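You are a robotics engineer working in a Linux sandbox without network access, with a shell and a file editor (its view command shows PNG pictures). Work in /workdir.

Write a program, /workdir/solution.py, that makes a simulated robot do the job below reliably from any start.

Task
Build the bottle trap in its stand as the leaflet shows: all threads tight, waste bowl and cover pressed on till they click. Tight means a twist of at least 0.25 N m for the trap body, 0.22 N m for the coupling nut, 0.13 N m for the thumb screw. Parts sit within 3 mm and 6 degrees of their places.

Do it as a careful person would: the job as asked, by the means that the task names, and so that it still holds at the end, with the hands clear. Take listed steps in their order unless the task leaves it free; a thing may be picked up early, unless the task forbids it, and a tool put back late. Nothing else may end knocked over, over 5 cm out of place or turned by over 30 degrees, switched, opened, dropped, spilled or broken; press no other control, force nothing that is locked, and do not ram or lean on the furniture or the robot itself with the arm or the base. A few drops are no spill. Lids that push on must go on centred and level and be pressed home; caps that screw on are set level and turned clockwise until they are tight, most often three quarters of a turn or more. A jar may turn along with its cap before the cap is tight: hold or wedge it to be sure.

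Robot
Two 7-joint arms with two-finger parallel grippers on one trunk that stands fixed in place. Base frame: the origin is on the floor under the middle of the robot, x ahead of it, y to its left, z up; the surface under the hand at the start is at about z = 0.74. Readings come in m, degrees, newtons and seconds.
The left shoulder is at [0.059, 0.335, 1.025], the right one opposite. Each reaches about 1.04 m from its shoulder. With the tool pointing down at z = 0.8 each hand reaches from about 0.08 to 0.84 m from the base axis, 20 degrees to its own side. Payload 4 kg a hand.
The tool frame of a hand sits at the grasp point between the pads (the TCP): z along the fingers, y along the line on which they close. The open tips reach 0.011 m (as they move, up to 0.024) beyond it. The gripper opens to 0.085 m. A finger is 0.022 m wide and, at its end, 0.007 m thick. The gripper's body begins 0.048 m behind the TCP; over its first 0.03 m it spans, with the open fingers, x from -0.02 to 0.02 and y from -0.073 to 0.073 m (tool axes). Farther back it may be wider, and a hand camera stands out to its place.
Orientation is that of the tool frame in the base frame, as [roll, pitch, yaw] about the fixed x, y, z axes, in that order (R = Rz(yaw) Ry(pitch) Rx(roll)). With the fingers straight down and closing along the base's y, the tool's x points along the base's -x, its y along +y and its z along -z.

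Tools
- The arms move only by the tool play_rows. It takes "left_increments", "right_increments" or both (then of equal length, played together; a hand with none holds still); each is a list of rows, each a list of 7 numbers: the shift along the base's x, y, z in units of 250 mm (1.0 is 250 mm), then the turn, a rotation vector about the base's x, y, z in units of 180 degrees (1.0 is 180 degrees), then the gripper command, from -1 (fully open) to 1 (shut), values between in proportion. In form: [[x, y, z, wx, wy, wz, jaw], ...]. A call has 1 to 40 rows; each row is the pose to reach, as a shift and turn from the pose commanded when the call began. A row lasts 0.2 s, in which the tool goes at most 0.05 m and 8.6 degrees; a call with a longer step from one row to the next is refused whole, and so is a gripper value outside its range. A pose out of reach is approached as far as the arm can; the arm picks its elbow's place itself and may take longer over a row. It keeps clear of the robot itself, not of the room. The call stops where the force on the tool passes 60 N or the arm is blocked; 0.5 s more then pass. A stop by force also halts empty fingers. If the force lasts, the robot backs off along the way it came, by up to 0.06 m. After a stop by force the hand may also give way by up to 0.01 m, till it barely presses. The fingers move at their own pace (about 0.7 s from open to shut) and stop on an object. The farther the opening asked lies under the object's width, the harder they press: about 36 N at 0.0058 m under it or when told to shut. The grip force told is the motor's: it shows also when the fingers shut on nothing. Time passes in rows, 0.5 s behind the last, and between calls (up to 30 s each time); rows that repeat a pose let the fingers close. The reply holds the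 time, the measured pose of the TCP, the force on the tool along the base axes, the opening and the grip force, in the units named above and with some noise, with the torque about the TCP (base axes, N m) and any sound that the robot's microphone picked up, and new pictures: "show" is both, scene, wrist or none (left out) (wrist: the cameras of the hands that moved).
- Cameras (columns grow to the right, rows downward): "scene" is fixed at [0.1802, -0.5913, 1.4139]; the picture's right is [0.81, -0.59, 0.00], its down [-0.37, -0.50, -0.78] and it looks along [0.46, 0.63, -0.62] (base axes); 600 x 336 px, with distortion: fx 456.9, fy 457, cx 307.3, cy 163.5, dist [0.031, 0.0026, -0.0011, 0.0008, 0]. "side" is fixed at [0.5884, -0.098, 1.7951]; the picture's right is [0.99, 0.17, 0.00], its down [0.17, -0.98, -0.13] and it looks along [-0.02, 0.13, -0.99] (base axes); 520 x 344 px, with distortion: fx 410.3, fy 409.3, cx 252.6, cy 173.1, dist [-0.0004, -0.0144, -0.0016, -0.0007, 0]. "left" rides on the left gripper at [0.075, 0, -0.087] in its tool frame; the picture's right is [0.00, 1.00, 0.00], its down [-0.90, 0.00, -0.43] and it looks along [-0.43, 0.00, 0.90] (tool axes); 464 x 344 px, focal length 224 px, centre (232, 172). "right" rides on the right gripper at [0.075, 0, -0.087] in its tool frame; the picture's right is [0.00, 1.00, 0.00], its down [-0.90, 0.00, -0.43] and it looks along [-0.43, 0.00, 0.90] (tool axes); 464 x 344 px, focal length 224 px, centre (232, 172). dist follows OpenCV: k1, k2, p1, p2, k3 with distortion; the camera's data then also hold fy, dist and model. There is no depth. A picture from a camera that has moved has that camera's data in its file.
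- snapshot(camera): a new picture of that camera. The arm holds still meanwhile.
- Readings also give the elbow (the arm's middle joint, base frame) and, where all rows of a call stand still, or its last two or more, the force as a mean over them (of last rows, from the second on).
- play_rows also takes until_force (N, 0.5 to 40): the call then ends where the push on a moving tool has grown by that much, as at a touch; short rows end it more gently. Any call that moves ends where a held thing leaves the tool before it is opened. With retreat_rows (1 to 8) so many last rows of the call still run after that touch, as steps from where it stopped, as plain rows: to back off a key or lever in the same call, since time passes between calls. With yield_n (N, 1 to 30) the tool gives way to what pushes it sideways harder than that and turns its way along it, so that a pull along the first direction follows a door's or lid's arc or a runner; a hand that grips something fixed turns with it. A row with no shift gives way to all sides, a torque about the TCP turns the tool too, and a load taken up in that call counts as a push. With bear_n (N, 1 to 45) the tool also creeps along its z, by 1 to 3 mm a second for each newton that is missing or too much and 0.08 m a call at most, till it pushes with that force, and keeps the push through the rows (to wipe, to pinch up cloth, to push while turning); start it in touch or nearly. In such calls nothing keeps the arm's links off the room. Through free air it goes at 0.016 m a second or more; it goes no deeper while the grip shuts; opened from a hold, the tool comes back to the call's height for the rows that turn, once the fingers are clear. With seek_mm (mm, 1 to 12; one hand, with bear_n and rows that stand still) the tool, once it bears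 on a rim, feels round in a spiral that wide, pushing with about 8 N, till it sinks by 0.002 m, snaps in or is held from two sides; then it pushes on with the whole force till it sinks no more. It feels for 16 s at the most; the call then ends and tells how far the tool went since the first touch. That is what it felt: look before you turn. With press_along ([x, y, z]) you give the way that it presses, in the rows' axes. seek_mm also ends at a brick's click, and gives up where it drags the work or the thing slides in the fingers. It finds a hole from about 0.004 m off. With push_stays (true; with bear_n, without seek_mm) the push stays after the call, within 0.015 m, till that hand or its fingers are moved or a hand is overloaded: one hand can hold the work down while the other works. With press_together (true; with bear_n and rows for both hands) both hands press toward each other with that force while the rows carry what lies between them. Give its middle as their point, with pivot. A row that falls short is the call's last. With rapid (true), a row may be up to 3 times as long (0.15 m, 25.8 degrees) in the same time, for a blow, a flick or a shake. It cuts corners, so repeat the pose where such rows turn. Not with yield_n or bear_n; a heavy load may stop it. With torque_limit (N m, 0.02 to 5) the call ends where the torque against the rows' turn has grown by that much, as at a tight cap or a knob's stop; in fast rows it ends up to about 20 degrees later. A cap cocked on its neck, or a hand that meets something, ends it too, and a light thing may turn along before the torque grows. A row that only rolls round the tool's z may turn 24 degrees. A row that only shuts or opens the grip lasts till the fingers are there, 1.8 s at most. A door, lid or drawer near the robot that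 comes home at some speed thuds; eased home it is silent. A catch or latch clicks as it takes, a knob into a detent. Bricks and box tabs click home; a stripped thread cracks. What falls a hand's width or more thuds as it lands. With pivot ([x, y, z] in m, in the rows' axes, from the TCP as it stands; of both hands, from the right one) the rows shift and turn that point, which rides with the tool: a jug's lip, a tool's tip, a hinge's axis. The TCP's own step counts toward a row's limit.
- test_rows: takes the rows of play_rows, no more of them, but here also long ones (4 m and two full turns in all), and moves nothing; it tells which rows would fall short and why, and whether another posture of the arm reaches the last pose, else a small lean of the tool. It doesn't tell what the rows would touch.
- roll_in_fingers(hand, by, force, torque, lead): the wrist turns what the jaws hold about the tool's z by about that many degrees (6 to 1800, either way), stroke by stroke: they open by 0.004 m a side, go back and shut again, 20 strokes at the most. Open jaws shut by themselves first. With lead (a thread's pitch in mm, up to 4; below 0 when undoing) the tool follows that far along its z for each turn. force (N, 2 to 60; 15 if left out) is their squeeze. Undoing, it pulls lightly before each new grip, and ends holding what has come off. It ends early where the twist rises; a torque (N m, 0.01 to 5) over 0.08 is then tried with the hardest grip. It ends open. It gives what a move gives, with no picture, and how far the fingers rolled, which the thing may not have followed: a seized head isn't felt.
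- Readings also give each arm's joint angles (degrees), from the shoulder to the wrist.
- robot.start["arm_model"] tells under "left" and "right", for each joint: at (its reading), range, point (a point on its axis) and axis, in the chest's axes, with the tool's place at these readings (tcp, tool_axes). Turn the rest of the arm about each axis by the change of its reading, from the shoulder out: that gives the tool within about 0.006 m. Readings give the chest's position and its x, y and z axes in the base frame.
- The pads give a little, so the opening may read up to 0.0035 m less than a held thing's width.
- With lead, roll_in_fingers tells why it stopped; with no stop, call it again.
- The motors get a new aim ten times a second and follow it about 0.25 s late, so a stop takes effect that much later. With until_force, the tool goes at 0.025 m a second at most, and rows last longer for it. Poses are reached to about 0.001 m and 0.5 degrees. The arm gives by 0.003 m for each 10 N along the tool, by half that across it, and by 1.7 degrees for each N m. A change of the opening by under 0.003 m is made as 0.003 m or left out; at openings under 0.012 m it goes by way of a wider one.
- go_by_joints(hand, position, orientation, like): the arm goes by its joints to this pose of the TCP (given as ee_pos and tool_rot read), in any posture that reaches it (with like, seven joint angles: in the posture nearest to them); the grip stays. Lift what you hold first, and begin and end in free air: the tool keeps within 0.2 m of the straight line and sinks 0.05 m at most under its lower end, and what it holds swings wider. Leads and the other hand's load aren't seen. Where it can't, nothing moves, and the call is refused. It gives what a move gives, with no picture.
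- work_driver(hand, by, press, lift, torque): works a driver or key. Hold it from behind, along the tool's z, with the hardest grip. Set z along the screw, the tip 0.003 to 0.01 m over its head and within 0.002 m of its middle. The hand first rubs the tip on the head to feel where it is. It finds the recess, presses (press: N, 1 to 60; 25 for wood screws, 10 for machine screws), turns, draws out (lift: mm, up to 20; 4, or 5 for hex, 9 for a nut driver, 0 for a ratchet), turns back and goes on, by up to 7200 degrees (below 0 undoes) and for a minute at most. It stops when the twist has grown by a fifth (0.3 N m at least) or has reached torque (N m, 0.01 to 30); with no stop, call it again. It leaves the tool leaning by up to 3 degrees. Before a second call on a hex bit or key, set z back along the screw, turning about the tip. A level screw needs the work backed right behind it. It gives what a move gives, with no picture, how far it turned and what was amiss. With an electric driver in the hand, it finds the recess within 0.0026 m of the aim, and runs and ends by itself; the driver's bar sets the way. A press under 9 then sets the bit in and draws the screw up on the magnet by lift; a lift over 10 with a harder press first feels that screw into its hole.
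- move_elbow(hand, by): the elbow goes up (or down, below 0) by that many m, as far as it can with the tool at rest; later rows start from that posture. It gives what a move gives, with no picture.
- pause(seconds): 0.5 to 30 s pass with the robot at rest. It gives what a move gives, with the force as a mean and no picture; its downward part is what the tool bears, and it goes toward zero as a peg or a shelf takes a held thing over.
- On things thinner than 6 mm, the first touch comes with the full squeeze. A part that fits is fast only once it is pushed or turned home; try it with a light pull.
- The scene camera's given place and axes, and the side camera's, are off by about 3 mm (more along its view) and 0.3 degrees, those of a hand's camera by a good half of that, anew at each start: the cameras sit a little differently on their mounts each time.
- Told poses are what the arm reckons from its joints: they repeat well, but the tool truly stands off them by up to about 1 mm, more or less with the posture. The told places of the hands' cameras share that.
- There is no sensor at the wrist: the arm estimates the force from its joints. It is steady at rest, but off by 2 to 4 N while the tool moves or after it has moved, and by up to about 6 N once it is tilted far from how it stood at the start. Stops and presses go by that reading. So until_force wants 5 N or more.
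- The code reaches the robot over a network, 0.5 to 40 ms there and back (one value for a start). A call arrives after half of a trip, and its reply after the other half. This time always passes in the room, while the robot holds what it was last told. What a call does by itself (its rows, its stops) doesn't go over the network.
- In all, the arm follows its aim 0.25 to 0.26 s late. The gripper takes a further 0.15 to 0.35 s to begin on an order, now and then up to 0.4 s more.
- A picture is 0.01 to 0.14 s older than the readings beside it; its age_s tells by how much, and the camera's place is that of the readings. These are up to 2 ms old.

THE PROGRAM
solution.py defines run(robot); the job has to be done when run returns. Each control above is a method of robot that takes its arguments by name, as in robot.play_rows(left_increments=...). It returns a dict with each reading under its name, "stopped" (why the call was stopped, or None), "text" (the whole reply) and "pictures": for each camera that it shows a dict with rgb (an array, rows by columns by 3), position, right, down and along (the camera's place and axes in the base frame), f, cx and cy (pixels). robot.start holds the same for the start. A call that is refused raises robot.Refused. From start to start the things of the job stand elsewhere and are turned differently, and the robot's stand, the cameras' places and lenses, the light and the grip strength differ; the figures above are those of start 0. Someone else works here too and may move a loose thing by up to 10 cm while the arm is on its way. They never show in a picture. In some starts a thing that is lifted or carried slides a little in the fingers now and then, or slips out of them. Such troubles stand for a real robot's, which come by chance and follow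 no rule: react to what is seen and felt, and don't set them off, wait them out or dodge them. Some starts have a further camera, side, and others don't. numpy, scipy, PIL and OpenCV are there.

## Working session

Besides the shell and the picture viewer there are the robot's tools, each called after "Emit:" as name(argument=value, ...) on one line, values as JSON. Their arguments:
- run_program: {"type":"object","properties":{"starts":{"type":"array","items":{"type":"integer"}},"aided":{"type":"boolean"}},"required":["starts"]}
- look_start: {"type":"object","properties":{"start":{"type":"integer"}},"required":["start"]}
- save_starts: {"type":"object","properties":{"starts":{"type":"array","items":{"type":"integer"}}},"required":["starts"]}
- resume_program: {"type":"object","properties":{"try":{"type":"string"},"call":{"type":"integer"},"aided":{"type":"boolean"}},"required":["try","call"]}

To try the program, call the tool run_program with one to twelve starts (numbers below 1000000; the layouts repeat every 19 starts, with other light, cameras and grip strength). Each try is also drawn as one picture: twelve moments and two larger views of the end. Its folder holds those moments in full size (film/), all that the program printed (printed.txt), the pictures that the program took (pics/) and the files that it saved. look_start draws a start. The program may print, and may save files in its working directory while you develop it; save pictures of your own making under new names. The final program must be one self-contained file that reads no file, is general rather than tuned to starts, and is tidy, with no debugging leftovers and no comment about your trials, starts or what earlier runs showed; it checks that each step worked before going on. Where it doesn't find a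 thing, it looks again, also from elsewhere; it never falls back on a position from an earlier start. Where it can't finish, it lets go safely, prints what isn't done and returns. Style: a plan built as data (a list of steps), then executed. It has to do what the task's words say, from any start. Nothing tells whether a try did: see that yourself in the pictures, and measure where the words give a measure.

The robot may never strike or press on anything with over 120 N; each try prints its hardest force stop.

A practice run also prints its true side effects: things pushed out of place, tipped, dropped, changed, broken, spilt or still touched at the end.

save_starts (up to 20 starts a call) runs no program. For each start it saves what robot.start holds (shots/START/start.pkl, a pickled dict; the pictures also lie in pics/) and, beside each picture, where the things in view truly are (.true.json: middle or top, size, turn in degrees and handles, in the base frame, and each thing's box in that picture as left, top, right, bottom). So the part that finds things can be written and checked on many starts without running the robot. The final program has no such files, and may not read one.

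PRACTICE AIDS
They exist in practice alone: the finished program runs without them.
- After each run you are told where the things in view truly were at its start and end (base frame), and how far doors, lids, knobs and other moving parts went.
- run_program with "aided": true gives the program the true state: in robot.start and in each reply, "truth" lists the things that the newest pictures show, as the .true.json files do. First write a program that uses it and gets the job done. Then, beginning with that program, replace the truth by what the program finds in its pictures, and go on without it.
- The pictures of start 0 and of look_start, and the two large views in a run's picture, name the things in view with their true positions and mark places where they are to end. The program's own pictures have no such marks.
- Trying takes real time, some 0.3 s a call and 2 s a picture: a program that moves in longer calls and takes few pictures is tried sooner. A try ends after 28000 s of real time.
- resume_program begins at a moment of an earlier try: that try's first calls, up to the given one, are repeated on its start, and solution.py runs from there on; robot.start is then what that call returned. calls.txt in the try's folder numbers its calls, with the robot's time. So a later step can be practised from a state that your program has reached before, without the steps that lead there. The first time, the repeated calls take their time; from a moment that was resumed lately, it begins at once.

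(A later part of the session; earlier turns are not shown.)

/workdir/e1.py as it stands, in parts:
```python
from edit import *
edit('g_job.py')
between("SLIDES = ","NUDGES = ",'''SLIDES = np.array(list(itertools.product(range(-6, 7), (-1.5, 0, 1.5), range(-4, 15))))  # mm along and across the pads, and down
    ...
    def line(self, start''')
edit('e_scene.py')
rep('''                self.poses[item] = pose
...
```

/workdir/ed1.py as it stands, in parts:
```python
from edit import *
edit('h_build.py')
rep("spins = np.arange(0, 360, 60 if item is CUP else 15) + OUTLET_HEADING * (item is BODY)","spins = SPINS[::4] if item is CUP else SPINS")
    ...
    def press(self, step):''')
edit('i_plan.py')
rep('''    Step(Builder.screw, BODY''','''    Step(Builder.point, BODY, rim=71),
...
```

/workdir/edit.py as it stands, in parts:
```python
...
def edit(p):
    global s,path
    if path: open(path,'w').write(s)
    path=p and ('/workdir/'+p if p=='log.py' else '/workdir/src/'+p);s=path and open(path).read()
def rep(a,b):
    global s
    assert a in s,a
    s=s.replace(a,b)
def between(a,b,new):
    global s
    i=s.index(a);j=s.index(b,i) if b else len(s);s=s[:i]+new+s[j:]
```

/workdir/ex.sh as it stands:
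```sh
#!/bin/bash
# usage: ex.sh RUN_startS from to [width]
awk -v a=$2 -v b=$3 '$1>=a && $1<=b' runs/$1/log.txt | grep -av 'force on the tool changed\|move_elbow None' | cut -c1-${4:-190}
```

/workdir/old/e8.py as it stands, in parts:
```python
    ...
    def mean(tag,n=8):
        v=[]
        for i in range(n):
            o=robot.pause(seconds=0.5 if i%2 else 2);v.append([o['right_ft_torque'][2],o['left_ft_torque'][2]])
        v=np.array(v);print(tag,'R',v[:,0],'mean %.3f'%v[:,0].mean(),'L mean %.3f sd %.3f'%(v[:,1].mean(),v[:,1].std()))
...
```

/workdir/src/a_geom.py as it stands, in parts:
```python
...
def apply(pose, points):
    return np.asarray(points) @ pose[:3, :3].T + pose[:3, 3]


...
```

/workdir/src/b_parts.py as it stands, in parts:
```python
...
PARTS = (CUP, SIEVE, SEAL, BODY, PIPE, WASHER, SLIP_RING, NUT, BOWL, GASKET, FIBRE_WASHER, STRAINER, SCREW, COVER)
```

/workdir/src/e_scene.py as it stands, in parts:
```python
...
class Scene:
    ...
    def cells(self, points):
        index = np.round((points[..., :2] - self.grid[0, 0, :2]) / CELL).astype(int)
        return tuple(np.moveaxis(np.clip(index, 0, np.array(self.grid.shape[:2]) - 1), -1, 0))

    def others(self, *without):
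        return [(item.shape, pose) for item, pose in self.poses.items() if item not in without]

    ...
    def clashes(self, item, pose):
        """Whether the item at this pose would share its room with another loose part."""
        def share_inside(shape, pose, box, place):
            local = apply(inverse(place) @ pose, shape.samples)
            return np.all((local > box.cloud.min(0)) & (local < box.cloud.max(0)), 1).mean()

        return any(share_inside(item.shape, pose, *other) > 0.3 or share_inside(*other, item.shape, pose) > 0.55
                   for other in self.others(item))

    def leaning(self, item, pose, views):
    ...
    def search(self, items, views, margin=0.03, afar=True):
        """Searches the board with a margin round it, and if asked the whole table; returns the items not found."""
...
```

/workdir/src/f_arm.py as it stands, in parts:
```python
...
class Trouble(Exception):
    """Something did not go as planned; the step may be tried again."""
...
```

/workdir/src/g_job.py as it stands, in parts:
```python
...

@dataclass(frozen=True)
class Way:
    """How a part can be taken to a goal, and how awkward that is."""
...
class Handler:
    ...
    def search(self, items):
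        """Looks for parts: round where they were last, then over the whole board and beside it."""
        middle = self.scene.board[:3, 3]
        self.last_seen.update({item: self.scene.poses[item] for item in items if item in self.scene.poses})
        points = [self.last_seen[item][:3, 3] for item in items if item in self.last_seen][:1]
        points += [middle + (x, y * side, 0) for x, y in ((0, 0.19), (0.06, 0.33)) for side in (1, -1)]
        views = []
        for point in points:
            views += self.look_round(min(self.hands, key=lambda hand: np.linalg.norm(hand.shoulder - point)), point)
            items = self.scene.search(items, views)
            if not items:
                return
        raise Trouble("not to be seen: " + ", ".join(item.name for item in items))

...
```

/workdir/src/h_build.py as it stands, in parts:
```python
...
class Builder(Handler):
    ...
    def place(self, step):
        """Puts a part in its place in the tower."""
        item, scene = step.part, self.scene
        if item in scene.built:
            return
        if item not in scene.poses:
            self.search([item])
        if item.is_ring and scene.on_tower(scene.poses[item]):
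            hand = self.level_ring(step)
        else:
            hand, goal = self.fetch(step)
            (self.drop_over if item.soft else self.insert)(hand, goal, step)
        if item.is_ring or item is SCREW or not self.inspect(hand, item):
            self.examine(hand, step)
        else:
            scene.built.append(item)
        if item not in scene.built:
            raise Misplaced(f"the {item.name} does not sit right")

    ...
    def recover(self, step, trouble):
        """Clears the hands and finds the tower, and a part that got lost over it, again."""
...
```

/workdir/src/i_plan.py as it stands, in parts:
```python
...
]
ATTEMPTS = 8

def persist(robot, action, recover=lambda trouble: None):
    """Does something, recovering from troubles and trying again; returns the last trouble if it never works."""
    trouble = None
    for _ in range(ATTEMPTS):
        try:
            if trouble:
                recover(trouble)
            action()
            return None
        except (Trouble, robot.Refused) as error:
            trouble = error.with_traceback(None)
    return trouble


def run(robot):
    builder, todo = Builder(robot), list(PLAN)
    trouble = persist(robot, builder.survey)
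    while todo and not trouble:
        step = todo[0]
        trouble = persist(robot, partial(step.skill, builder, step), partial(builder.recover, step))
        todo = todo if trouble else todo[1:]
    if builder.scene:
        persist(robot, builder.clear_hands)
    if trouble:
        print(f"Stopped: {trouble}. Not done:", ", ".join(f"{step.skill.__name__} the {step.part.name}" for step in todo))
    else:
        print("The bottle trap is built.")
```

View /workdir/v/a.png

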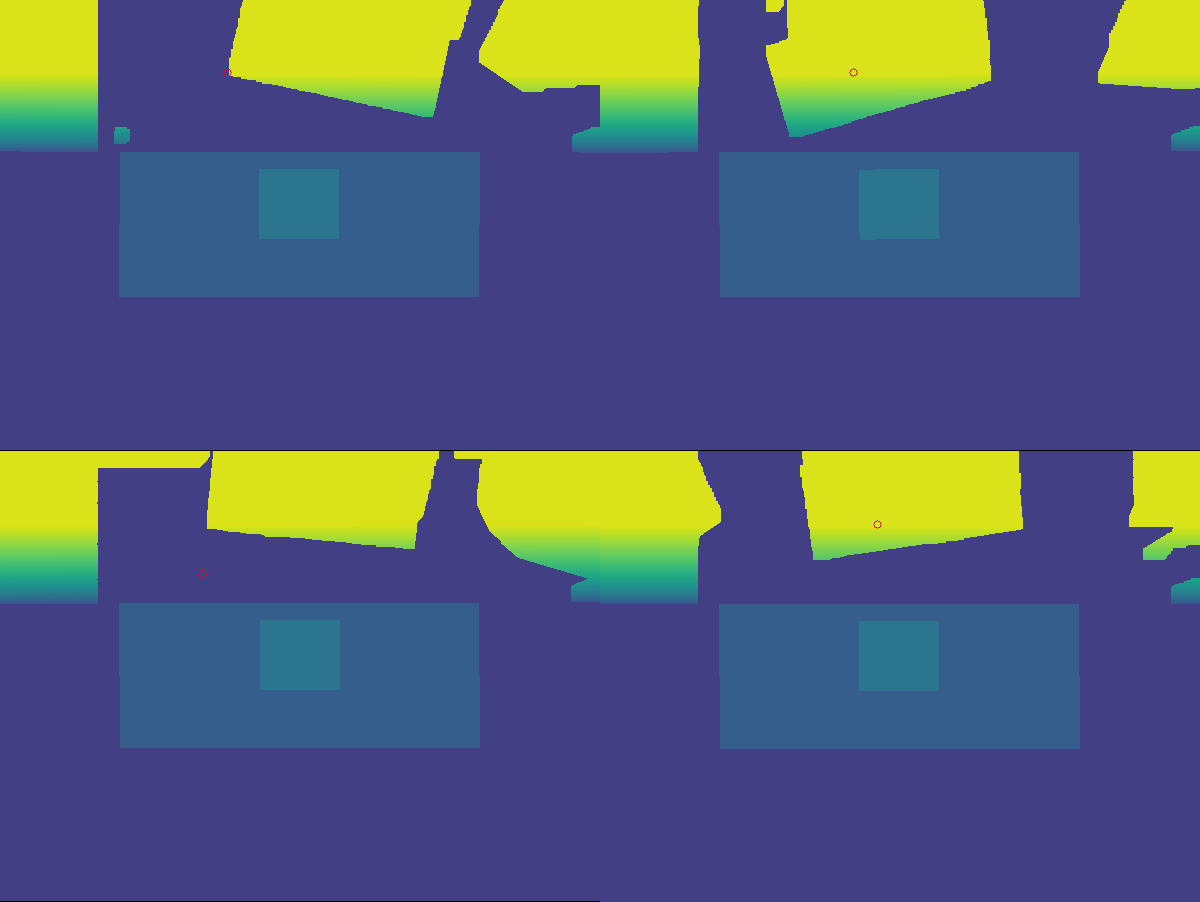

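```bash
cd /workdir; cat > ed2.py <<'E'
from edit import *
edit('e_scene.py')
rep('''        return any(share_inside(item.shape, pose, *other) > 0.3 or share_inside(*other, item.shape, pose) > 0.55
                   for other in self.others(item))
''','''        return np.mean(self.backdrop[self.cells(apply(pose, item.shape.samples))] > 0) > 0.15 or any(
            share_inside(item.shape, pose, *other) > 0.3 or share_inside(*other, item.shape, pose) > 0.55
            for other in self.others(item))
''')
rep("would share its room with another loose part.","would share its room with another part or with the leaflet.")
edit('g_job.py')
rep('''@dataclass(frozen=True)
class Way:''','''class Lost(Trouble):
    """A search of the whole table has not turned a part up."""


@dataclass(frozen=True)
class Way:''')
rep('''raise Trouble("not to be seen: "''','''raise Lost("not to be seen: "''')
edit('h_build.py')
rep('''        if item not in scene.poses:
            self.search([item])
''','''        if len(scene.poses) < len(PARTS):
            self.search([part for part in PARTS if part not in scene.poses])
''')
edit('i_plan.py')
between('''    trouble = None
    for _ in''','''def run(''','''    trouble, attempts = None, ATTEMPTS
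    while attempts > 0:
        try:
            if trouble:
                recover(trouble)
            action()
            return None
        except (Trouble, robot.Refused) as error:
            trouble = error.with_traceback(None)
            attempts -= ATTEMPTS / 2 if isinstance(error, Lost) else 1
    return trouble


''')
rep("ATTEMPTS = 8","ATTEMPTS = 10")
edit(None)
E
python ed2.py;  python u2.py 060_start17 460 475 body | tail -2; ./ex.sh 061_start33 250 264 420
```

```text
4 views; base score 0.74 1 18s
False TRUE [0.709, 0.428, 0.765] 90 -29.0
 252  387.7      check_held: in hand [ 0.2  0.9 13.4] axis [-49.76  -0.06  28.4 ] | [507.3 182.5 946.4] yaw -7.6 tilt 90.6 TRUE [520. 141.] yaw -9.0 tilt 90 z [0.889, 0.985]
 253  389.6      ! play_rows None heard: thud
 253  389.6      #### DROP trap body foot [507.  182.6 844.8] from tower 199
 255  392.0      SHORT l [508.9 188.4 836.5] F[-2.   0.2 25.5] T[-0.02  0.19 -0.12] w 0.0 g 21 near 3 4 [506.6 189.3 823.8] gap [12.92  0.69] posture [  0.47  49.58 -52.69] last [506.6 189.3 823.8] [  0.47  49.58 -52.69] q [  5.1  39.6   9.  101.2 -43.9  54.  -47.9] elbow [0.33 0.31 1.35] z [-0.06 -0.48 -0.88] []
 255  392.0  recover #### Trouble('the left hand did not arrive (it fell short)')
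 257  394.1    let_go  part [509.2 182.2 824.6] yaw -8.3 tilt 90.8
 260  398.6      SHORT l [506.  189.2 891.1] F[1.  0.3 0.2] T[-0.13  0.11 -0.18] w 9.9 g 0 near 2 4 [509.1 188.5 886.5] gap [5.6  0.57] posture [  0.49  56.56 -58.75] last [509.1 188.5 903.1] [  0.49  58.65 -60.46] q [  6.6  33.8  10.9  99.  -40.   60.3 -54.2] elbow [0.29 0.31 1.37] z [-0.06 -0.47 -0.88] []
 260  398.6  recover #### Trouble('the left hand did not arrive (it fell short)')
 264  404.1  place ==== trap body
 264  404.1    relocate ('trap body', {'upright': True})
 264  404.1      pick trap body right pitch 75 w 42 cost 4.7 posture [  0.56  42.85 -52.02] -> [  0.68 100.17 -48.38]
```

```bash
cd /workdir && ls && cat mk3.sh && wc -l src/*.py && cat y0.py y4.py log.py
```

```text
__pycache__
cs.py
cut.sh
dev.py
devlib.py
dimfit.py
e1.py
ed1.py
ed2.py
edit.py
ex.sh
geo.py
gv.py
held.py
lg.sh
lib.py
log.py
mc.py
mc1.txt
mc2.txt
mcd.py
mk.sh
mk2.sh
mk3.sh
mk4.sh
mont.py
o0.txt
o1.txt
old
par.sh
pics
q.py
q2.py
q3.py
q4.py
q5.py
runs
s1.py
shots
show.py
sm.sh
solution.py
src
src_bak1
src_bak2
src_bak3
src_bak4
src_bak5
src_bak6
src_bak7
start0
t11.py
tab.py
u1.py
u11.py
u2.py
u3.py
u4.py
u5.py
u6.py
u8.py
u9.py
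v
vis0.py
w1.py
w2.py
w3.py
w4.py
y0.py
y1.py
y2.py
y3.py
y4.py
y5.py
y6.py
#!/bin/bash
(for f in src/*.py; do cat $f; echo; echo; done; cat log.py "$@") > solution.py
   229 src/a_geom.py
    94 src/b_parts.py
    76 src/c_hand.py
   262 src/d_vision.py
   289 src/e_scene.py
   203 src/f_arm.py
   489 src/g_job.py
   405 src/h_build.py
    69 src/i_plan.py
  2116 total
ATTEMPTS=4
ATTEMPTS=7
import random
RNG=random.Random();DROP={'t':None,'done':set(),'p':0.45}
_grip=Arm.grip
def grip(h,item,width):
    _grip(h,item,width);DROP['t']=None
    if item not in BUILDER[0].scene.built and item not in DROP['done']:
        DROP['done'].add(item)
        if RNG.random()<DROP['p']: DROP['t']=CLK[0]+RNG.uniform(1,8.5)
Arm.grip=grip
_play=Arm.play
def play(h,poses,**o):
    if h.held and h.holds() and DROP['t'] and CLK[0]+0.2*len(poses)+0.5>DROP['t']:
        k=int(np.clip((DROP['t']-CLK[0])/0.2-1,0,len(poses)-1));DROP['t']=None
        rows=list(h.rows(h.aim,poses[:k+3][:36]))
        for r in rows[k:]: r[6]=float(1-2*min(h.width+0.008,0.085)/FULL_OPENING)
        h.read(h.robot.play_rows(**{h.side+'_increments':rows},**o));h.aim=h.pose
        log('#### DROP',h.held.name,'foot',mm(h.load),'from tower %.0f'%(np.linalg.norm((h.load-BUILDER[0].scene.stand)[:2,3])*1000))
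        _play(h,[h.aim]);raise Trouble('the %s has left the fingers'%h.held.name)
    return _play(h,poses,**o)
Arm.play=play
# ---- dev logging
import pickle,time,traceback,sys
np.set_printoptions(suppress=True,precision=2,linewidth=220)
TRUTH={};LOG=open('log.txt','w');CLK=[0,0];VIEWS=[];DEPTH=[0]
def log(*a): print('%4d %6.1f'%(CLK[1],CLK[0]),'  '*DEPTH[0],*a,file=LOG,flush=True)
class Spy:
    def __init__(s,r):
        s._r=r;s.start=r.start;s.Refused=r.Refused
        for t in r.start.get('truth') or []: TRUTH[t['name']]=t
    def __getattr__(s,n):
        f=getattr(s._r,n)
        def g(**k):
            o=f(**k);CLK[1]+=1;CLK[0]=o.get('clock',CLK[0])
            for t in o.get('truth') or []: TRUTH[t['name']]=t
            ex=[l for l in o.get('text','').split('\n') if l.startswith('heard')]
            if o.get('stopped') or ex or n=='move_elbow': log('!',n,str(o.get('stopped'))[:110],*ex)
            return o
        return g
def mm(P): return np.round(P[:3,3]*1000,1)
def tstr(it):
    t=TRUTH.get({'stand':'trap stand'}.get(it.name,it.name))
    if not t: return ''
    c=np.array(t['centre'])
    if it is BODY and t['tilt']<20: c=c-turn(EZ,t['yaw'])[:,0]*0.02
    return 'TRUE %s yaw %s tilt %s z %s'%(np.round(c[:2]*1000),t['yaw'],t['tilt'],t['foot_top_z'])
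def pstr(P): return '%s yaw %.1f tilt %.1f'%(mm(P),heading(P[:3,0]),angle_between(P[:3,2],EZ))
def hstr(h): return '%s %s F%s T%s w %.1f g %.0f'%(h.side[0],mm(h.pose),h.force,h.torque,h.width*1000,h.squeeze)
def wrapm(cls,name,before=None,after=None):
    f=getattr(cls,name)
    def g(*a,**k):
        if before: log(name,before(*a,**k))
        DEPTH[0]+=1
        try: r=f(*a,**k)
        finally: DEPTH[0]-=1
        if after:
            m=after(r,*a,**k)
            if m: log(name+':',m)
        return r
    setattr(cls,name,g)
LAST={}
_track,_agree,_fit=track,agreement,fit
def track(item,*a,**k):
    r=_track(item,*a,**k);LAST[item.name]=r;return r
def agreement(item,*a,**k):
    r=_agree(item,*a,**k);LAST['score']=r;return r
def fit(*a,**k):
    r=_fit(*a,**k);LAST['fit']=r;return r
def _look(r,h):
    VIEWS.append(dict(side=h.side,call=CLK[1],rgb=np.uint8(h.robot._last['rgb']) if 0 else None,told=r.told,tool=r.tool,w=r.opening,mount=h.mount,tint=h.tint,f=r.focal,c=r.centre,truth=dict(TRUTH),
      held=h.held and h.held.name,in_hand=h.in_hand,poses={i.name:p for i,p in BUILDER[0].scene.poses.items()} if BUILDER[0].scene else {},stand=BUILDER[0].scene and BUILDER[0].scene.stand,board=BUILDER[0].scene and BUILDER[0].scene.board))
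    return ''
BUILDER=[None]
wrapm(Handler,'__init__',after=lambda r,s,rb:BUILDER.__setitem__(0,s))
wrapm(Arm,'look',after=_look)
wrapm(Handler,'survey',after=lambda r,s:'\n'+'\n'.join('      %-14s %.2f %s %s'%(i.name,s.scene.scores[i],pstr(p),tstr(i)) for i,p in s.scene.poses.items())+'\n stand '+pstr(s.scene.stand)+tstr(STAND))
wrapm(Handler,'feel_board',after=lambda r,s,h,v:'%s %.2f'%(h.side,h.correction[2]*1000))
wrapm(Handler,'search',before=lambda s,i:[x.name for x in i],after=lambda r,s,i:[(x.name,pstr(s.scene.poses[x]),tstr(x)) for x in i])
wrapm(Handler,'confirm',after=lambda r,s,v,i,**k:'%.2f/%.2f %s %s'%(LAST.get(i.name,[0])[0],s.scene.scores[i],pstr(s.scene.poses[i]),tstr(i)))
wrapm(Handler,'pick',before=lambda s,i,w:'%s %s pitch %.0f w %.0f cost %.1f posture %s -> %s'%(i.name,w.hand.side,angle_between(w.grasp.tool[:3,2],-EZ),w.grasp.width*1000,w.cost,np.array(w.hand.posture(s.scene.poses[i]@w.grasp.tool)),np.array(w.hand.posture(w.goal@w.grasp.tool))))
wrapm(Handler,'check_held',before=None,after=lambda r,s,h,v:'in hand %s axis %s | %s %s'%(mm(h.in_hand),h.in_hand[:3,2]*57.3,pstr(v.tool@h.in_hand),tstr(h.held)))
wrapm(Handler,'let_go',before=lambda s,h,p=None:' part '+pstr(h.pose@h.in_hand))
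wrapm(Arm,'settle',after=lambda r,h,g:SET.append((CLK[1],gap(h.pose,g)[0]*1000)));SET=[]
wrapm(Handler,'turn_over',before=lambda s,i:'#### '+i.name)
wrapm(Handler,'shove',before=lambda s,i:'#### '+i.name,after=lambda r,s,i:'#### '+str(r))
wrapm(Builder,'level_ring',before=lambda *a:'')
wrapm(Handler,'relocate',before=lambda s,i,*a,**k:(i.name,k))
wrapm(Arm,'feel',after=lambda r,h,g,*a,**k:(r or h.held) and '%s %s goal %s %s'%(r,hstr(h),mm(g),'foot %.1f'%((h.pose@h.in_hand)[2,3]*1000) if h.held else ''))
wrapm(Builder,'find_tower',after=lambda r,s,g,v=None,o=():v and 'shown %.2f stand %.2f yaw %.1f/%s | %s %.2f %s %s'%(v[0].shown(STAND,r,[*s.scene.others(),*o]),LAST.get('stand',[0])[0],heading(r[:3,0]),TRUTH.get('trap stand',{}).get('yaw'),g.name,_agree(g,LAST['fit'],v,[*s.scene.others(g),*o])[0],pstr(LAST['fit']),tstr(g)))
wrapm(Builder,'inspect',after=lambda r,s,h,i:'%s %.2f %s vs %s %s'%(r,LAST['score'][0],pstr(LAST['fit']),mm(s.scene.poses[i]),tstr(i)))
wrapm(Builder,'stroke',after=lambda r,s,h,st:'twist %.2f left %.0f %s yaw %.1f'%(r,s.degrees_left(st),hstr(h),heading(h.pose[:3,0])))
wrapm(Builder,'examine',after=lambda r,s,h,st:'%s %.2f/%.2f %s %s'%(st.part in s.scene.built,LAST['score'][0],s.scene.scores[st.part],pstr(s.scene.poses[st.part]) if st.part in s.scene.poses else 'ABSENT',tstr(st.part)))
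wrapm(Builder,'recover',before=lambda s,st,t:'#### '+repr(t))
wrapm(Builder,'put_away',before=lambda s,h:h.held.name)
wrapm(Arm,'grip',after=lambda r,h,i,w:i not in BUILDER[0].scene.built and hstr(h))
STATES={}
def snap(b,st):
    sc=b.scene;nm=lambda d:{i.name:v for i,v in d.items()}
    STATES[CLK[1]]=dict(step=[i for i,s in enumerate(PLAN) if s is st][0],board=sc.board,stand=sc.stand,poses=nm(sc.poses),scores=nm(sc.scores),built=[i.name for i in sc.built],backdrop=np.float16(sc.backdrop),last=nm(b.last_seen),
        hands=[{k:getattr(h,k) for k in ('correction','mount','tint','aim','opening','clicked','held_width')} for h in b.hands],start={k:v for k,v in START[0].items() if k not in('pictures','truth','text')})
    return '==== '+st.part.name
def restore(b,S):
    BY={p.name:p for p in PARTS};nm=lambda d:{BY[i]:v for i,v in d.items()}
    sc=b.scene=Scene(S['board'],S['stand']);sc.poses,sc.scores,sc.built,sc.backdrop,b.last_seen=nm(S['poses']),nm(S['scores']),[BY[n] for n in S['built']],np.float64(S['backdrop']),nm(S['last'])
    for h,d in zip(b.hands,S['hands']): h.__dict__.update(d)
START=[None];RESUME=None
_follow=Arm.follow
def follow(h,poses):
    try: _follow(h,poses)
    except Trouble as e:
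        k=int(np.argmin([gap(h.pose,p)[0] for p in poses]))
        log('SHORT',hstr(h),'near',k,len(poses),mm(poses[k]),'gap',np.array(gap(h.pose,poses[k]))*(1000,1),'posture',np.array(h.posture(poses[k])),'last',mm(poses[-1]),np.array(h.posture(poses[-1])),'q',h.joints,'elbow',h.elbow,'z',h.pose[:3,2],[l for l in h.reply['text'].split('\n') if not l.startswith(('clock','left','right','chest','truth'))][:3]);raise
Arm.follow=follow
wrapm(Builder,'bear_and_roll',after=lambda r,s,h,st,p,pc:'push %.0f left %.0f %s %s'%(p*1000,s.degrees_left(st),hstr(h),tyaw(h,'thumb screw','waste strainer','waste bowl') if p>0.005 else ''))
wrapm(Builder,'bears_twist',after=lambda r,s,h,st:str(r))
wrapm(Builder,'wring',before=lambda s,st:str(tyaw(s.hands[0],'thumb screw','waste strainer','waste bowl')))
PLAN=[replace(st,skill=Builder.wring) if st.skill.__name__=='wring' else st for st in PLAN]
def tyaw(hand,*names):
    if not TRUTH: return ''
    o=hand.robot.snapshot(camera='scene')
    return [TRUTH[n]['yaw'] for n in names]
for n in ('place','press','screw','wring'):
    old=getattr(Builder,n);wrapm(Builder,n,before=snap);getattr(Builder,n).__name__=n
    PLAN=[replace(st,skill=getattr(Builder,n)) if st.skill is old else st for st in PLAN]
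_run=run
def run(robot):
    global PLAN
    try:
        if RESUME:
            o=robot.pause(seconds=0.5);robot.start.update({**RESUME['start'],**o});PLAN0=PLAN
            def survey(b): restore(b,RESUME);[h.rest() for h in b.hands]
            Handler.survey=survey;_snap=RESUME['step']
            for i in range(_snap): PLAN[i]=replace(PLAN[i],skill=lambda *a:None)
        START[0]=robot.start;_run(Spy(robot))
    except Exception as e:
        log(traceback.format_exc());print('EXC',repr(e))
    finally: log('settle',np.round([e for _,e in SET],1));pickle.dump(VIEWS,open('views.pkl','wb'));pickle.dump(STATES,open('states.pkl','wb'))
```

```bash
cd /workdir && cat src/a_geom.py src/b_parts.py src/c_hand.py
```

```text
import itertools
from contextlib import contextmanager
from dataclasses import dataclass, replace
from functools import cached_property, lru_cache, partial

import cv2
import numpy as np
from scipy import ndimage, optimize
from scipy.spatial.transform import Rotation

MM = 0.001
EX, EY, EZ = np.eye(3)


# ---------------------------------------------------------------- frames

def turn(axis, degrees):
    return Rotation.from_rotvec(np.asarray(axis, float) * degrees, degrees=True).as_matrix()


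def frame(rot=np.eye(3), pos=(0, 0, 0)):
    pose = np.eye(4)
    pose[:3, :3], pose[:3, 3] = rot, pos
    return pose


def shift(x=0.0, y=0.0, z=0.0):
    return frame(pos=(x, y, z))


def inverse(pose):
    return frame(pose[:3, :3].T, -pose[:3, :3].T @ pose[:3, 3])


def apply(pose, points):
    return np.asarray(points) @ pose[:3, :3].T + pose[:3, 3]


def rotation_vector(rot):
    return Rotation.from_matrix(rot).as_rotvec(degrees=True)


def unit(vector):
    return vector / np.maximum(np.linalg.norm(vector, axis=-1, keepdims=True), 1e-12)


def angle_between(a, b):
    return float(np.degrees(np.arccos(np.clip(unit(a) @ unit(b), -1, 1))))


def heading(vector):
    return float(np.degrees(np.arctan2(vector[1], vector[0])))


def wrap(degrees, period=360.0):
    return (degrees + period / 2) % period - period / 2


def turned_about(pose, point, rot):
    return frame(rot, point - rot @ point) @ pose


def blend(start, end, share):
    rot = Rotation.from_rotvec(rotation_vector(end[:3, :3] @ start[:3, :3].T) * share, degrees=True).as_matrix()
    return frame(rot @ start[:3, :3], start[:3, 3] + share * (end[:3, 3] - start[:3, 3]))


def gap(a, b):
    """Distance and angle between two poses."""
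    return np.linalg.norm(a[:3, 3] - b[:3, 3]), np.linalg.norm(rotation_vector(a[:3, :3] @ b[:3, :3].T))


# ---------------------------------------------------------------- shapes

class Solid:
    """A turned solid, or a regular prism, from its counter-clockwise (radius, height) outline in mm."""

    CELL = 0.25 * MM

    def __init__(self, outline, sides=0, pose=np.eye(4)):
        self.outline = np.array(outline, float) * MM
        self.sides, self.pose, self.to_local = sides, pose, np.linalg.inv(pose)
        cells = np.round(self.outline / self.CELL).astype(np.int32) + 8
        cells[cells[:, 0] == 8, 0] = 0
        section = np.zeros(cells.max(0)[::-1] + 8, np.uint8)
        cv2.fillPoly(section, [cells], 1)
        self.section = cv2.erode(section, np.ones((4, 4), np.uint8)).astype(bool)

    def contains(self, points):
        x, y, z = np.moveaxis(apply(self.to_local, points), -1, 0)
        radius = np.hypot(x, y)
        if self.sides:
            step = 2 * np.pi / self.sides
            radius = radius * np.cos((np.arctan2(y, x) + step / 2) % step - step / 2)
        rows, cols = self.section.shape
        return self.section[np.clip((z / self.CELL + 8.5).astype(int), 0, rows - 1),
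                            np.minimum((radius / self.CELL + 8.5).astype(int), cols - 1)]

    def ring(self, radius, height, angles):
        if self.sides:
            step = 2 * np.pi / self.sides
            facing = np.round(angles / step) * step
            radius = radius / np.cos(angles - facing)
        else:
            facing = angles
        flat = np.zeros_like(angles)
        return (np.stack([radius * np.cos(angles), radius * np.sin(angles), flat + height], -1),
                np.stack([-np.sin(facing), np.cos(facing), flat], -1))

    def edges(self, eye, spacing):
        """Points and tangents of the creases and of the outline as seen from the eye."""
        ex, ey, ez = apply(self.to_local, eye)
        found = []
        for (r0, z0), (r1, z1) in zip(self.outline, np.roll(self.outline, -1, 0)):
            if r0 > 0:
                count = max(8, int(2 * np.pi * r0 / spacing))
                found.append(self.ring(r0, z0, (np.arange(count) + 0.5) * 2 * np.pi / count))
            if z1 - z0 < 2.4 * MM or min(r0, r1) <= 0:
                continue
            if self.sides:
                angles = (np.arange(self.sides) + 0.5) * 2 * np.pi / self.sides
            else:
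                cosine = (r0 + (r1 - r0) / (z1 - z0) * (ez - z0)) / max(np.hypot(ex, ey), 1e-9)
                if abs(cosine) >= 1:
                    continue
                angles = np.arctan2(ey, ex) + np.arccos(cosine) * np.array([-1, 1])
            count = max(1, int((z1 - z0) / spacing))
            share = (np.arange(count)[:, None] + 0.5) / count
            for low, high in zip(self.ring(r0, z0, angles)[0], self.ring(r1, z1, angles)[0]):
                found.append((low + share * (high - low), np.tile(unit(high - low), (count, 1))))
        points, tangents = (np.concatenate(column) for column in zip(*found))
        return apply(self.pose, points), tangents @ self.pose[:3, :3].T

    def surface(self, spacing):
        points = []
        for start, end in zip(self.outline, np.roll(self.outline, -1, 0)):
            count = max(1, int(round(np.linalg.norm(end - start) / spacing)))
            for radius, height in start + (end - start) * np.arange(count)[:, None] / count:
                around = max(1, int(np.ceil(2 * np.pi * radius / spacing)))
                points.append(self.ring(radius, height, np.arange(around) * 2 * np.pi / around)[0])
        return apply(self.pose, np.concatenate(points))


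class Hoop(Solid):
    """A ring with a well rounded section, from its radii and its height in mm."""

    def __init__(self, inner, outer, height):
        self.middle, self.half = np.array([[outer + inner, height], [outer - inner, height]]) / 2
        super().__init__(self.farthest(np.array([turn(EZ, angle)[:2, 0] for angle in range(0, 360, 45)])))

    def farthest(self, directions):
        """The points of the section that lie farthest out in these directions."""
        along = unit(directions * self.half).round(6)
        return self.middle + self.half * np.sign(along) * np.abs(along) ** 0.55

    def edges(self, eye, spacing):
        angles = np.linspace(0, 2 * np.pi, max(8, int(2 * np.pi * self.middle[0] * MM / spacing)), endpoint=False)
        sight = np.c_[eye[0] * np.cos(angles) + eye[1] * np.sin(angles), 0 * angles + eye[2]] / MM - self.middle
        normals = sight[:, ::-1] * (1, -1)
        return self.ring(*self.farthest(np.concatenate([normals, -normals])).T * MM, np.tile(angles, 2))


class Box:
    """A box between two corners given in mm."""

    def __init__(self, low, high):
        self.low, self.high = np.array(low, float) * MM, np.array(high, float) * MM

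    def contains(self, points):
        return np.all((points > self.low + 0.3 * MM) & (points < self.high - 0.3 * MM), -1)

    def edges(self, eye, spacing):
        points, tangents = [], []
        for axis in range(3):
            count = max(1, int((self.high - self.low)[axis] / spacing))
            for corner in itertools.product(*[(self.low[i], self.high[i]) if i != axis else (0,) for i in range(3)]):
                along = self.low[axis] + (self.high - self.low)[axis] * (np.arange(count) + 0.5) / count
                points.append(np.array(corner) + along[:, None] * np.eye(3)[axis])
                tangents.append(np.tile(np.eye(3)[axis], (count, 1)))
        return np.concatenate(points), np.concatenate(tangents)

    def surface(self, spacing):
        ticks = [np.linspace(a, b, int(np.ceil((b - a) / spacing)) + 1) for a, b in zip(self.low, self.high)]
        points = np.stack(np.meshgrid(*ticks), -1).reshape(-1, 3)
        return points[~self.contains(points)]


class Shape:
    """A union of solids."""

    def __init__(self, *solids):
        self.solids = solids
        self.cloud = np.concatenate([solid.surface(4 * MM) for solid in solids])
        self.middle = (self.cloud.min(0) + self.cloud.max(0)) / 2
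        self.reach = np.linalg.norm(self.cloud - self.middle, axis=1).max()
        self.samples = self.cloud[np.linspace(0, len(self.cloud) - 1, 97).astype(int)]

    def contains(self, points):
        return np.any([solid.contains(points) for solid in self.solids], 0)

    def hides(self, points, eye, step=1.0 * MM):
        """Which points lie behind this shape as seen from the eye, all in the shape's frame."""
        hidden = np.zeros(len(points), bool)
        rays = unit(eye - points)
        nearest = np.sum((self.middle - points) * rays, 1)
        chord = self.reach ** 2 - np.sum((self.middle - points) ** 2, 1) + nearest ** 2
        close = (chord > 0) & (nearest + np.sqrt(np.abs(chord)) > 0)
        if close.any():
            first = np.maximum(nearest - np.sqrt(np.abs(chord)), 0.6 * MM)[close]
            length = (nearest + np.sqrt(np.abs(chord)))[close] - first
            travel = first[:, None] + np.arange(0, max(length.max(), step), step)
            samples = points[close, None] + travel[..., None] * rays[close, None]
            hidden[close] = self.contains(samples.astype(np.float32)).any(1)
        return hidden

    def visible_edges(self, eye, spacing):
        points, tangents = (np.concatenate(column) for column in zip(*[s.edges(eye, spacing) for s in self.solids]))
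        seen = ~self.hides(points, eye)
        return points[seen], tangents[seen]

    def settled(self, down):
        """The pose in which the shape comes to rest at height 0 when it is set down this way round."""
        arms, basis = self.cloud - self.cloud.mean(0), np.eye(3)[np.abs(down) < 0.5]
        if not down[2]:
            lean = optimize.minimize(lambda lean: (arms @ unit(down + lean @ basis)).max(), [0, 0], method="Nelder-Mead",
                                     options={"initial_simplex": [[0.05, 0.05], [-0.05, 0.05], [0, -0.05]]}).x
            down = unit(down + lean @ basis)
        rot = turn(unit(np.cross(down, -EZ)) if down[2] < 1 else EX, angle_between(down, -EZ))
        return frame(rot, -EZ * (self.cloud @ rot[2]).min())
# ---------------------------------------------------------------- the kit (lengths in mm)

def tube(inner, outer, height, foot=0.0):
    return [(inner, foot), (outer, foot), (outer, foot + height), (inner, foot + height)]


def turned(*outline):
    return Shape(Solid(outline))


def rails(x, y):
    return [Box((x - 34, y + side * 12 - 3.3, 0), (x + 34, y + side * 12 + 3.3, 7)) for side in (-1, 1)]


@dataclass(frozen=True, eq=False)
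class Item:
    """A piece of the kit. Its frame has the origin under its foot and z along its axis."""

    name: str
    colour: str
    shape: Shape
    width: float = 0.0       # across the place where it is gripped
    grip: float = 0.0        # of the finger tips above its foot
    foot_grip: float = 0.0   # the same, when it stands on its head and is taken by its foot
    seat: float = 0.0        # of its foot above the board, once it is home
    proud: float = 0.0       # how far above the seat it rests before it is screwed or pressed home
    period: float = 0.0      # degrees after which it looks the same again; 0 if it is round
    soft: bool = False       # a rubber ring, which is fitted by its wall

    @property
    def height(self):
        return self.shape.cloud[:, 2].max()

    @property
    def is_ring(self):
        return self.height < 10 * MM

    def span(self, height, reach):
        """Its greatest width within some reach of a height, in mm."""
        points = self.shape.solids[0].surface(2 * MM)
        return round(2 * np.hypot(*points[np.abs(points[:, 2] - height) <= reach, :2].T).max(initial=0) / MM, 1)

    @cached_property
    def rests(self):
        """The ways it can lie on a level surface: upright, on a side, upside down; a ring also on its rails."""
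        if self.is_ring:
            return [shift(z=RAIL_HEIGHT), np.eye(4)]
        side = self.shape.settled(EY)
        sides = [side] if abs(side[2, 2]) < 0.99 else []
        if self.period == 360:
            sides += [side @ frame(turn(EZ, -roll)) for roll in (102, 204)]
        return [np.eye(4), *sides, self.shape.settled(EZ)]


TABLE_HEIGHT, BOARD_THICKNESS, RAIL_HEIGHT = 0.74, 16 * MM, 7 * MM
BOARD_HALF_SIZE = np.array([145, 360]) * MM
SCREW_PEG = shift(5 * MM, -220 * MM)
FIXTURES = Shape(*rails(95, 130), *rails(-85, 220), *rails(-85, 305), *rails(5, -130), *rails(95, -130),
                 Solid(tube(0, 12, 22), pose=shift(5 * MM, 220 * MM)), Solid(tube(3.4, 9, 15), pose=SCREW_PEG))
BOARD = Item("parts board", "board", Shape(Box((-145, -360, -16), (145, 360, 0)), *FIXTURES.solids), period=360)
STAND = Item("stand", "wood", Shape(Box((-70, -80, 0), (70, 80, 20)),
                                    Solid(tube(25.8, 36, 14, 20), 6, frame(turn(EZ, 90)))), period=180)

CUP = Item("trap cup", "white", Shape(
    Solid([(0, 15.4), (29.6, 15.4), (29.6, 40.6), (26.1, 40.6), (26.1, 58), (23.3, 58), (23.3, 19), (0, 19)]),
    Solid(tube(0, 25.2, 15.4), 6, frame(turn(EZ, 90)))), width=52, grip=44, foot_grip=28, seat=20, period=60)
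SIEVE = Item("hair sieve", "teal", turned((0, 0), (22.5, 0), (22.5, 49), (19.4, 49), (19.4, 2), (0, 2)),
             width=44.8, grip=40.5, foot_grip=15, seat=39)
SEAL = Item("cup seal", "black", Shape(Hoop(26.6, 30, 5)), grip=1.5, seat=60.4, soft=True)
BODY = Item("trap body", "white", Shape(
    Solid([(27, 0), (29.7, 0), (29.7, 62.5), (27.4, 64.5), (20.9, 64.5), (20.9, 76), (16.6, 76), (16.6, 60), (27, 60)]),
    Solid(tube(13, 16, 42.5, 27), pose=frame(turn(EY, 90), (0, 0, 43 * MM)))),
    width=42, grip=66, foot_grip=20, seat=65, proud=6, period=360)
PIPE = Item("dip pipe", "grey", turned((13.3, 0), (15.8, 0), (15.8, 71.6), (19.3, 71.6), (19.3, 74.6), (15.8, 74.6),
                                       (15.8, 127), (13.3, 127)), width=32, grip=98, foot_grip=25, seat=69.4)
WASHER = Item("pipe washer", "red", Shape(Hoop(16.5, 20.5, 7)), grip=2.7, seat=144, soft=True)
SLIP_RING = Item("slip ring", "blue", Shape(Hoop(16.6, 20.5, 5)), width=40.8, grip=0.5, seat=151)
NUT = Item("coupling nut", "white", turned((22.2, 0), (25.3, 0), (25.3, 29), (17.2, 29), (17.2, 26.2), (22.2, 26.2)),
           width=50.8, grip=13, foot_grip=15, seat=131, proud=6)
BOWL = Item("waste bowl", "white", turned(
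    (16.3, 0), (20, 0), (20, 19.2), (25.7, 19.2), (25.7, 36.7), (29.9, 36.7), (29.9, 40.5), (24.2, 40.5), (24.2, 48),
    (22.1, 48), (22.1, 22), (6.5, 22), (6.5, 29.5), (3.3, 29.5), (3.3, 18), (16.3, 18)),
    width=48.4, grip=41.5, foot_grip=15, seat=178, proud=1.2)
GASKET = Item("waste gasket", "orange", Shape(Hoop(24.9, 30, 5)), grip=1.7, seat=218.4, soft=True)
FIBRE_WASHER = Item("fibre washer", "yellow", Shape(Hoop(24.7, 30, 4)), width=59.6, grip=0.5, seat=223.2)
STRAINER = Item("waste strainer", "steel", turned(
    (3.7, 0), (21.3, 0), (21.3, 16.1), (29.7, 16.1), (29.7, 18.5), (19.1, 18.5), (19.1, 2.2), (3.7, 2.2)),
    width=59.2, grip=12, foot_grip=11, seat=211.2)
SCREW = Item("thumb screw", "brass", turned((0, 0), (2.7, 0), (2.7, 13.2), (8.8, 13.2), (8.8, 43), (0, 43)),
             width=17.6, grip=30, foot_grip=22, seat=202, proud=6)
COVER = Item("waste cover", "steel", turned(
    (9.3, 0), (13.8, 0), (13.8, 11.2), (29, 11.2), (29, 15.7), (25.9, 18.8), (0, 18.8), (0, 11.2), (9.3, 11.2)),
    width=57.6, grip=9, foot_grip=9, seat=233.6, proud=1.6)
PARTS = (CUP, SIEVE, SEAL, BODY, PIPE, WASHER, SLIP_RING, NUT, BOWL, GASKET, FIBRE_WASHER, STRAINER, SCREW, COVER)
# ---------------------------------------------------------------- the hand (tool frame)

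FULL_OPENING, PAD_HALF_WIDTH, JAW_ROOM = 0.085, 11 * MM, 10 * MM
DOWN = np.diag([-1.0, 1.0, -1.0])
HAND_BULK = Shape(Box((-45, -76, -360), (98, 76, -25)))


def tip_reach(opening):
    """How far the finger tips reach beyond the tool's origin at this opening."""
    sine = 0.643 - (FULL_OPENING - opening) / 2 / 0.05715
    return 0.011 + 0.05715 * (np.sqrt(1 - sine ** 2) - 0.766)


def tool_rotation(yaw, pitch=0.0):
    """Fingers down, camera opposite to the yaw heading; the pitch swings the fingers toward that heading."""
    return turn(EZ, yaw) @ turn(EY, -pitch) @ DOWN


def hand_boxes(opening):
    """Boxes that enclose the hand and the wrist; the first two are the pads."""
    y, z = opening / 2 / MM, tip_reach(opening) / MM
    fingers = [(11, y, y + 7, z - 37.5, z), (8, y, y + 15, z - 10, z - 4), (8, y, y + 19, z - 17, z - 10),
               (12, y, y + 25, z - 26, z - 17), (18, y, y + 33, z - 45, z - 26),
               (20, max(y - 8, 0), min(y + 45, 76), z - 62, z - 42), (20, 0, 76, -92, z - 60)]
    boxes = [Box((-x, min(s * y0, s * y1), z0), (x, max(s * y0, s * y1), z1))
             for x, y0, y1, z0, z1 in fingers for s in (-1, 1)]
    return boxes + [Box((-20, -42, -100), (20, 42, -48)), Box((-55, -20, -121), (-30, 20, -81)),
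                    Box((62, -25, -115), (98, 25, -81)), Box((38, -20, -125), (75, 20, -100)),
                    Box((35, -45, -177), (85, 45, -128)), Box((-42, -42, -360), (42, 42, -97))]


@lru_cache
def hand_cloud(opening):
    """Points on the hand, closer together on the fingers."""
    return np.concatenate([box.surface((5 if i < 10 else 12) * MM) for i, box in enumerate(hand_boxes(opening))])


@dataclass(frozen=True, eq=False)
class Grasp:
    """A way to hold a part: the tool's pose in the part's frame, the width between the pads, and how poor a way it is."""

    tool: np.ndarray
    width: float
    cost: float = 0.0

    @property
    def opening(self):
        return self.width + JAW_ROOM


def clasp(width, grip, spin=0.0, pitch=0.0, deepest=np.inf):
    """A grasp across a part's axis, with the pads' lowest corner at the grip height, at most so deep past the axis."""
    cosine, sine, reach = np.cos(np.radians(pitch)), np.sin(np.radians(abs(pitch))), tip_reach(width)
    past_axis = min(max(PAD_HALF_WIDTH * (2 * cosine - max(0, 1 - abs(pitch) / 30)), 10 * MM), deepest)
    along = (past_axis - reach * sine - PAD_HALF_WIDTH * abs(cosine)) * np.sign(pitch)
    tool = frame(tool_rotation(0, pitch), (along, 0, grip + reach * cosine + PAD_HALF_WIDTH * sine))
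    return Grasp(frame(turn(EZ, spin)) @ tool, width)


def pinch(width, grip, spin, pitch, aside=0.0, roll=0.0):
    """A grasp with the middle of the finger tips at the grip height, this far aside from the part's axis."""
    tips = frame(turn(EX, roll) @ tool_rotation(0, pitch), (0, aside, grip))
    return Grasp(frame(turn(EZ, spin)) @ tips @ shift(z=-tip_reach(width)), width)


def end_pinch(length, spin, past_axis, aside, side):
    """A grasp with a finger on each end of a part, coming from the side that lies opposite to the spin heading."""
    tips = frame(np.transpose([side * EY, side * EZ, EX]), (past_axis, aside, length / 2))
    return Grasp(frame(turn(EZ, spin)) @ tips @ shift(z=-tip_reach(length)), length)


def wall_pinch(ring, grip, spin, pitch, side, roll=0.0):
    """A grasp with one finger inside the ring; the flat pad bridges the inner curve."""
    outer, inner = ring.shape.solids[0].outline[[0, 4], 0]
    width = outer - np.sqrt(inner ** 2 - PAD_HALF_WIDTH ** 2)
    return pinch(width, grip, spin, pitch, side * (outer - width / 2), roll)
```

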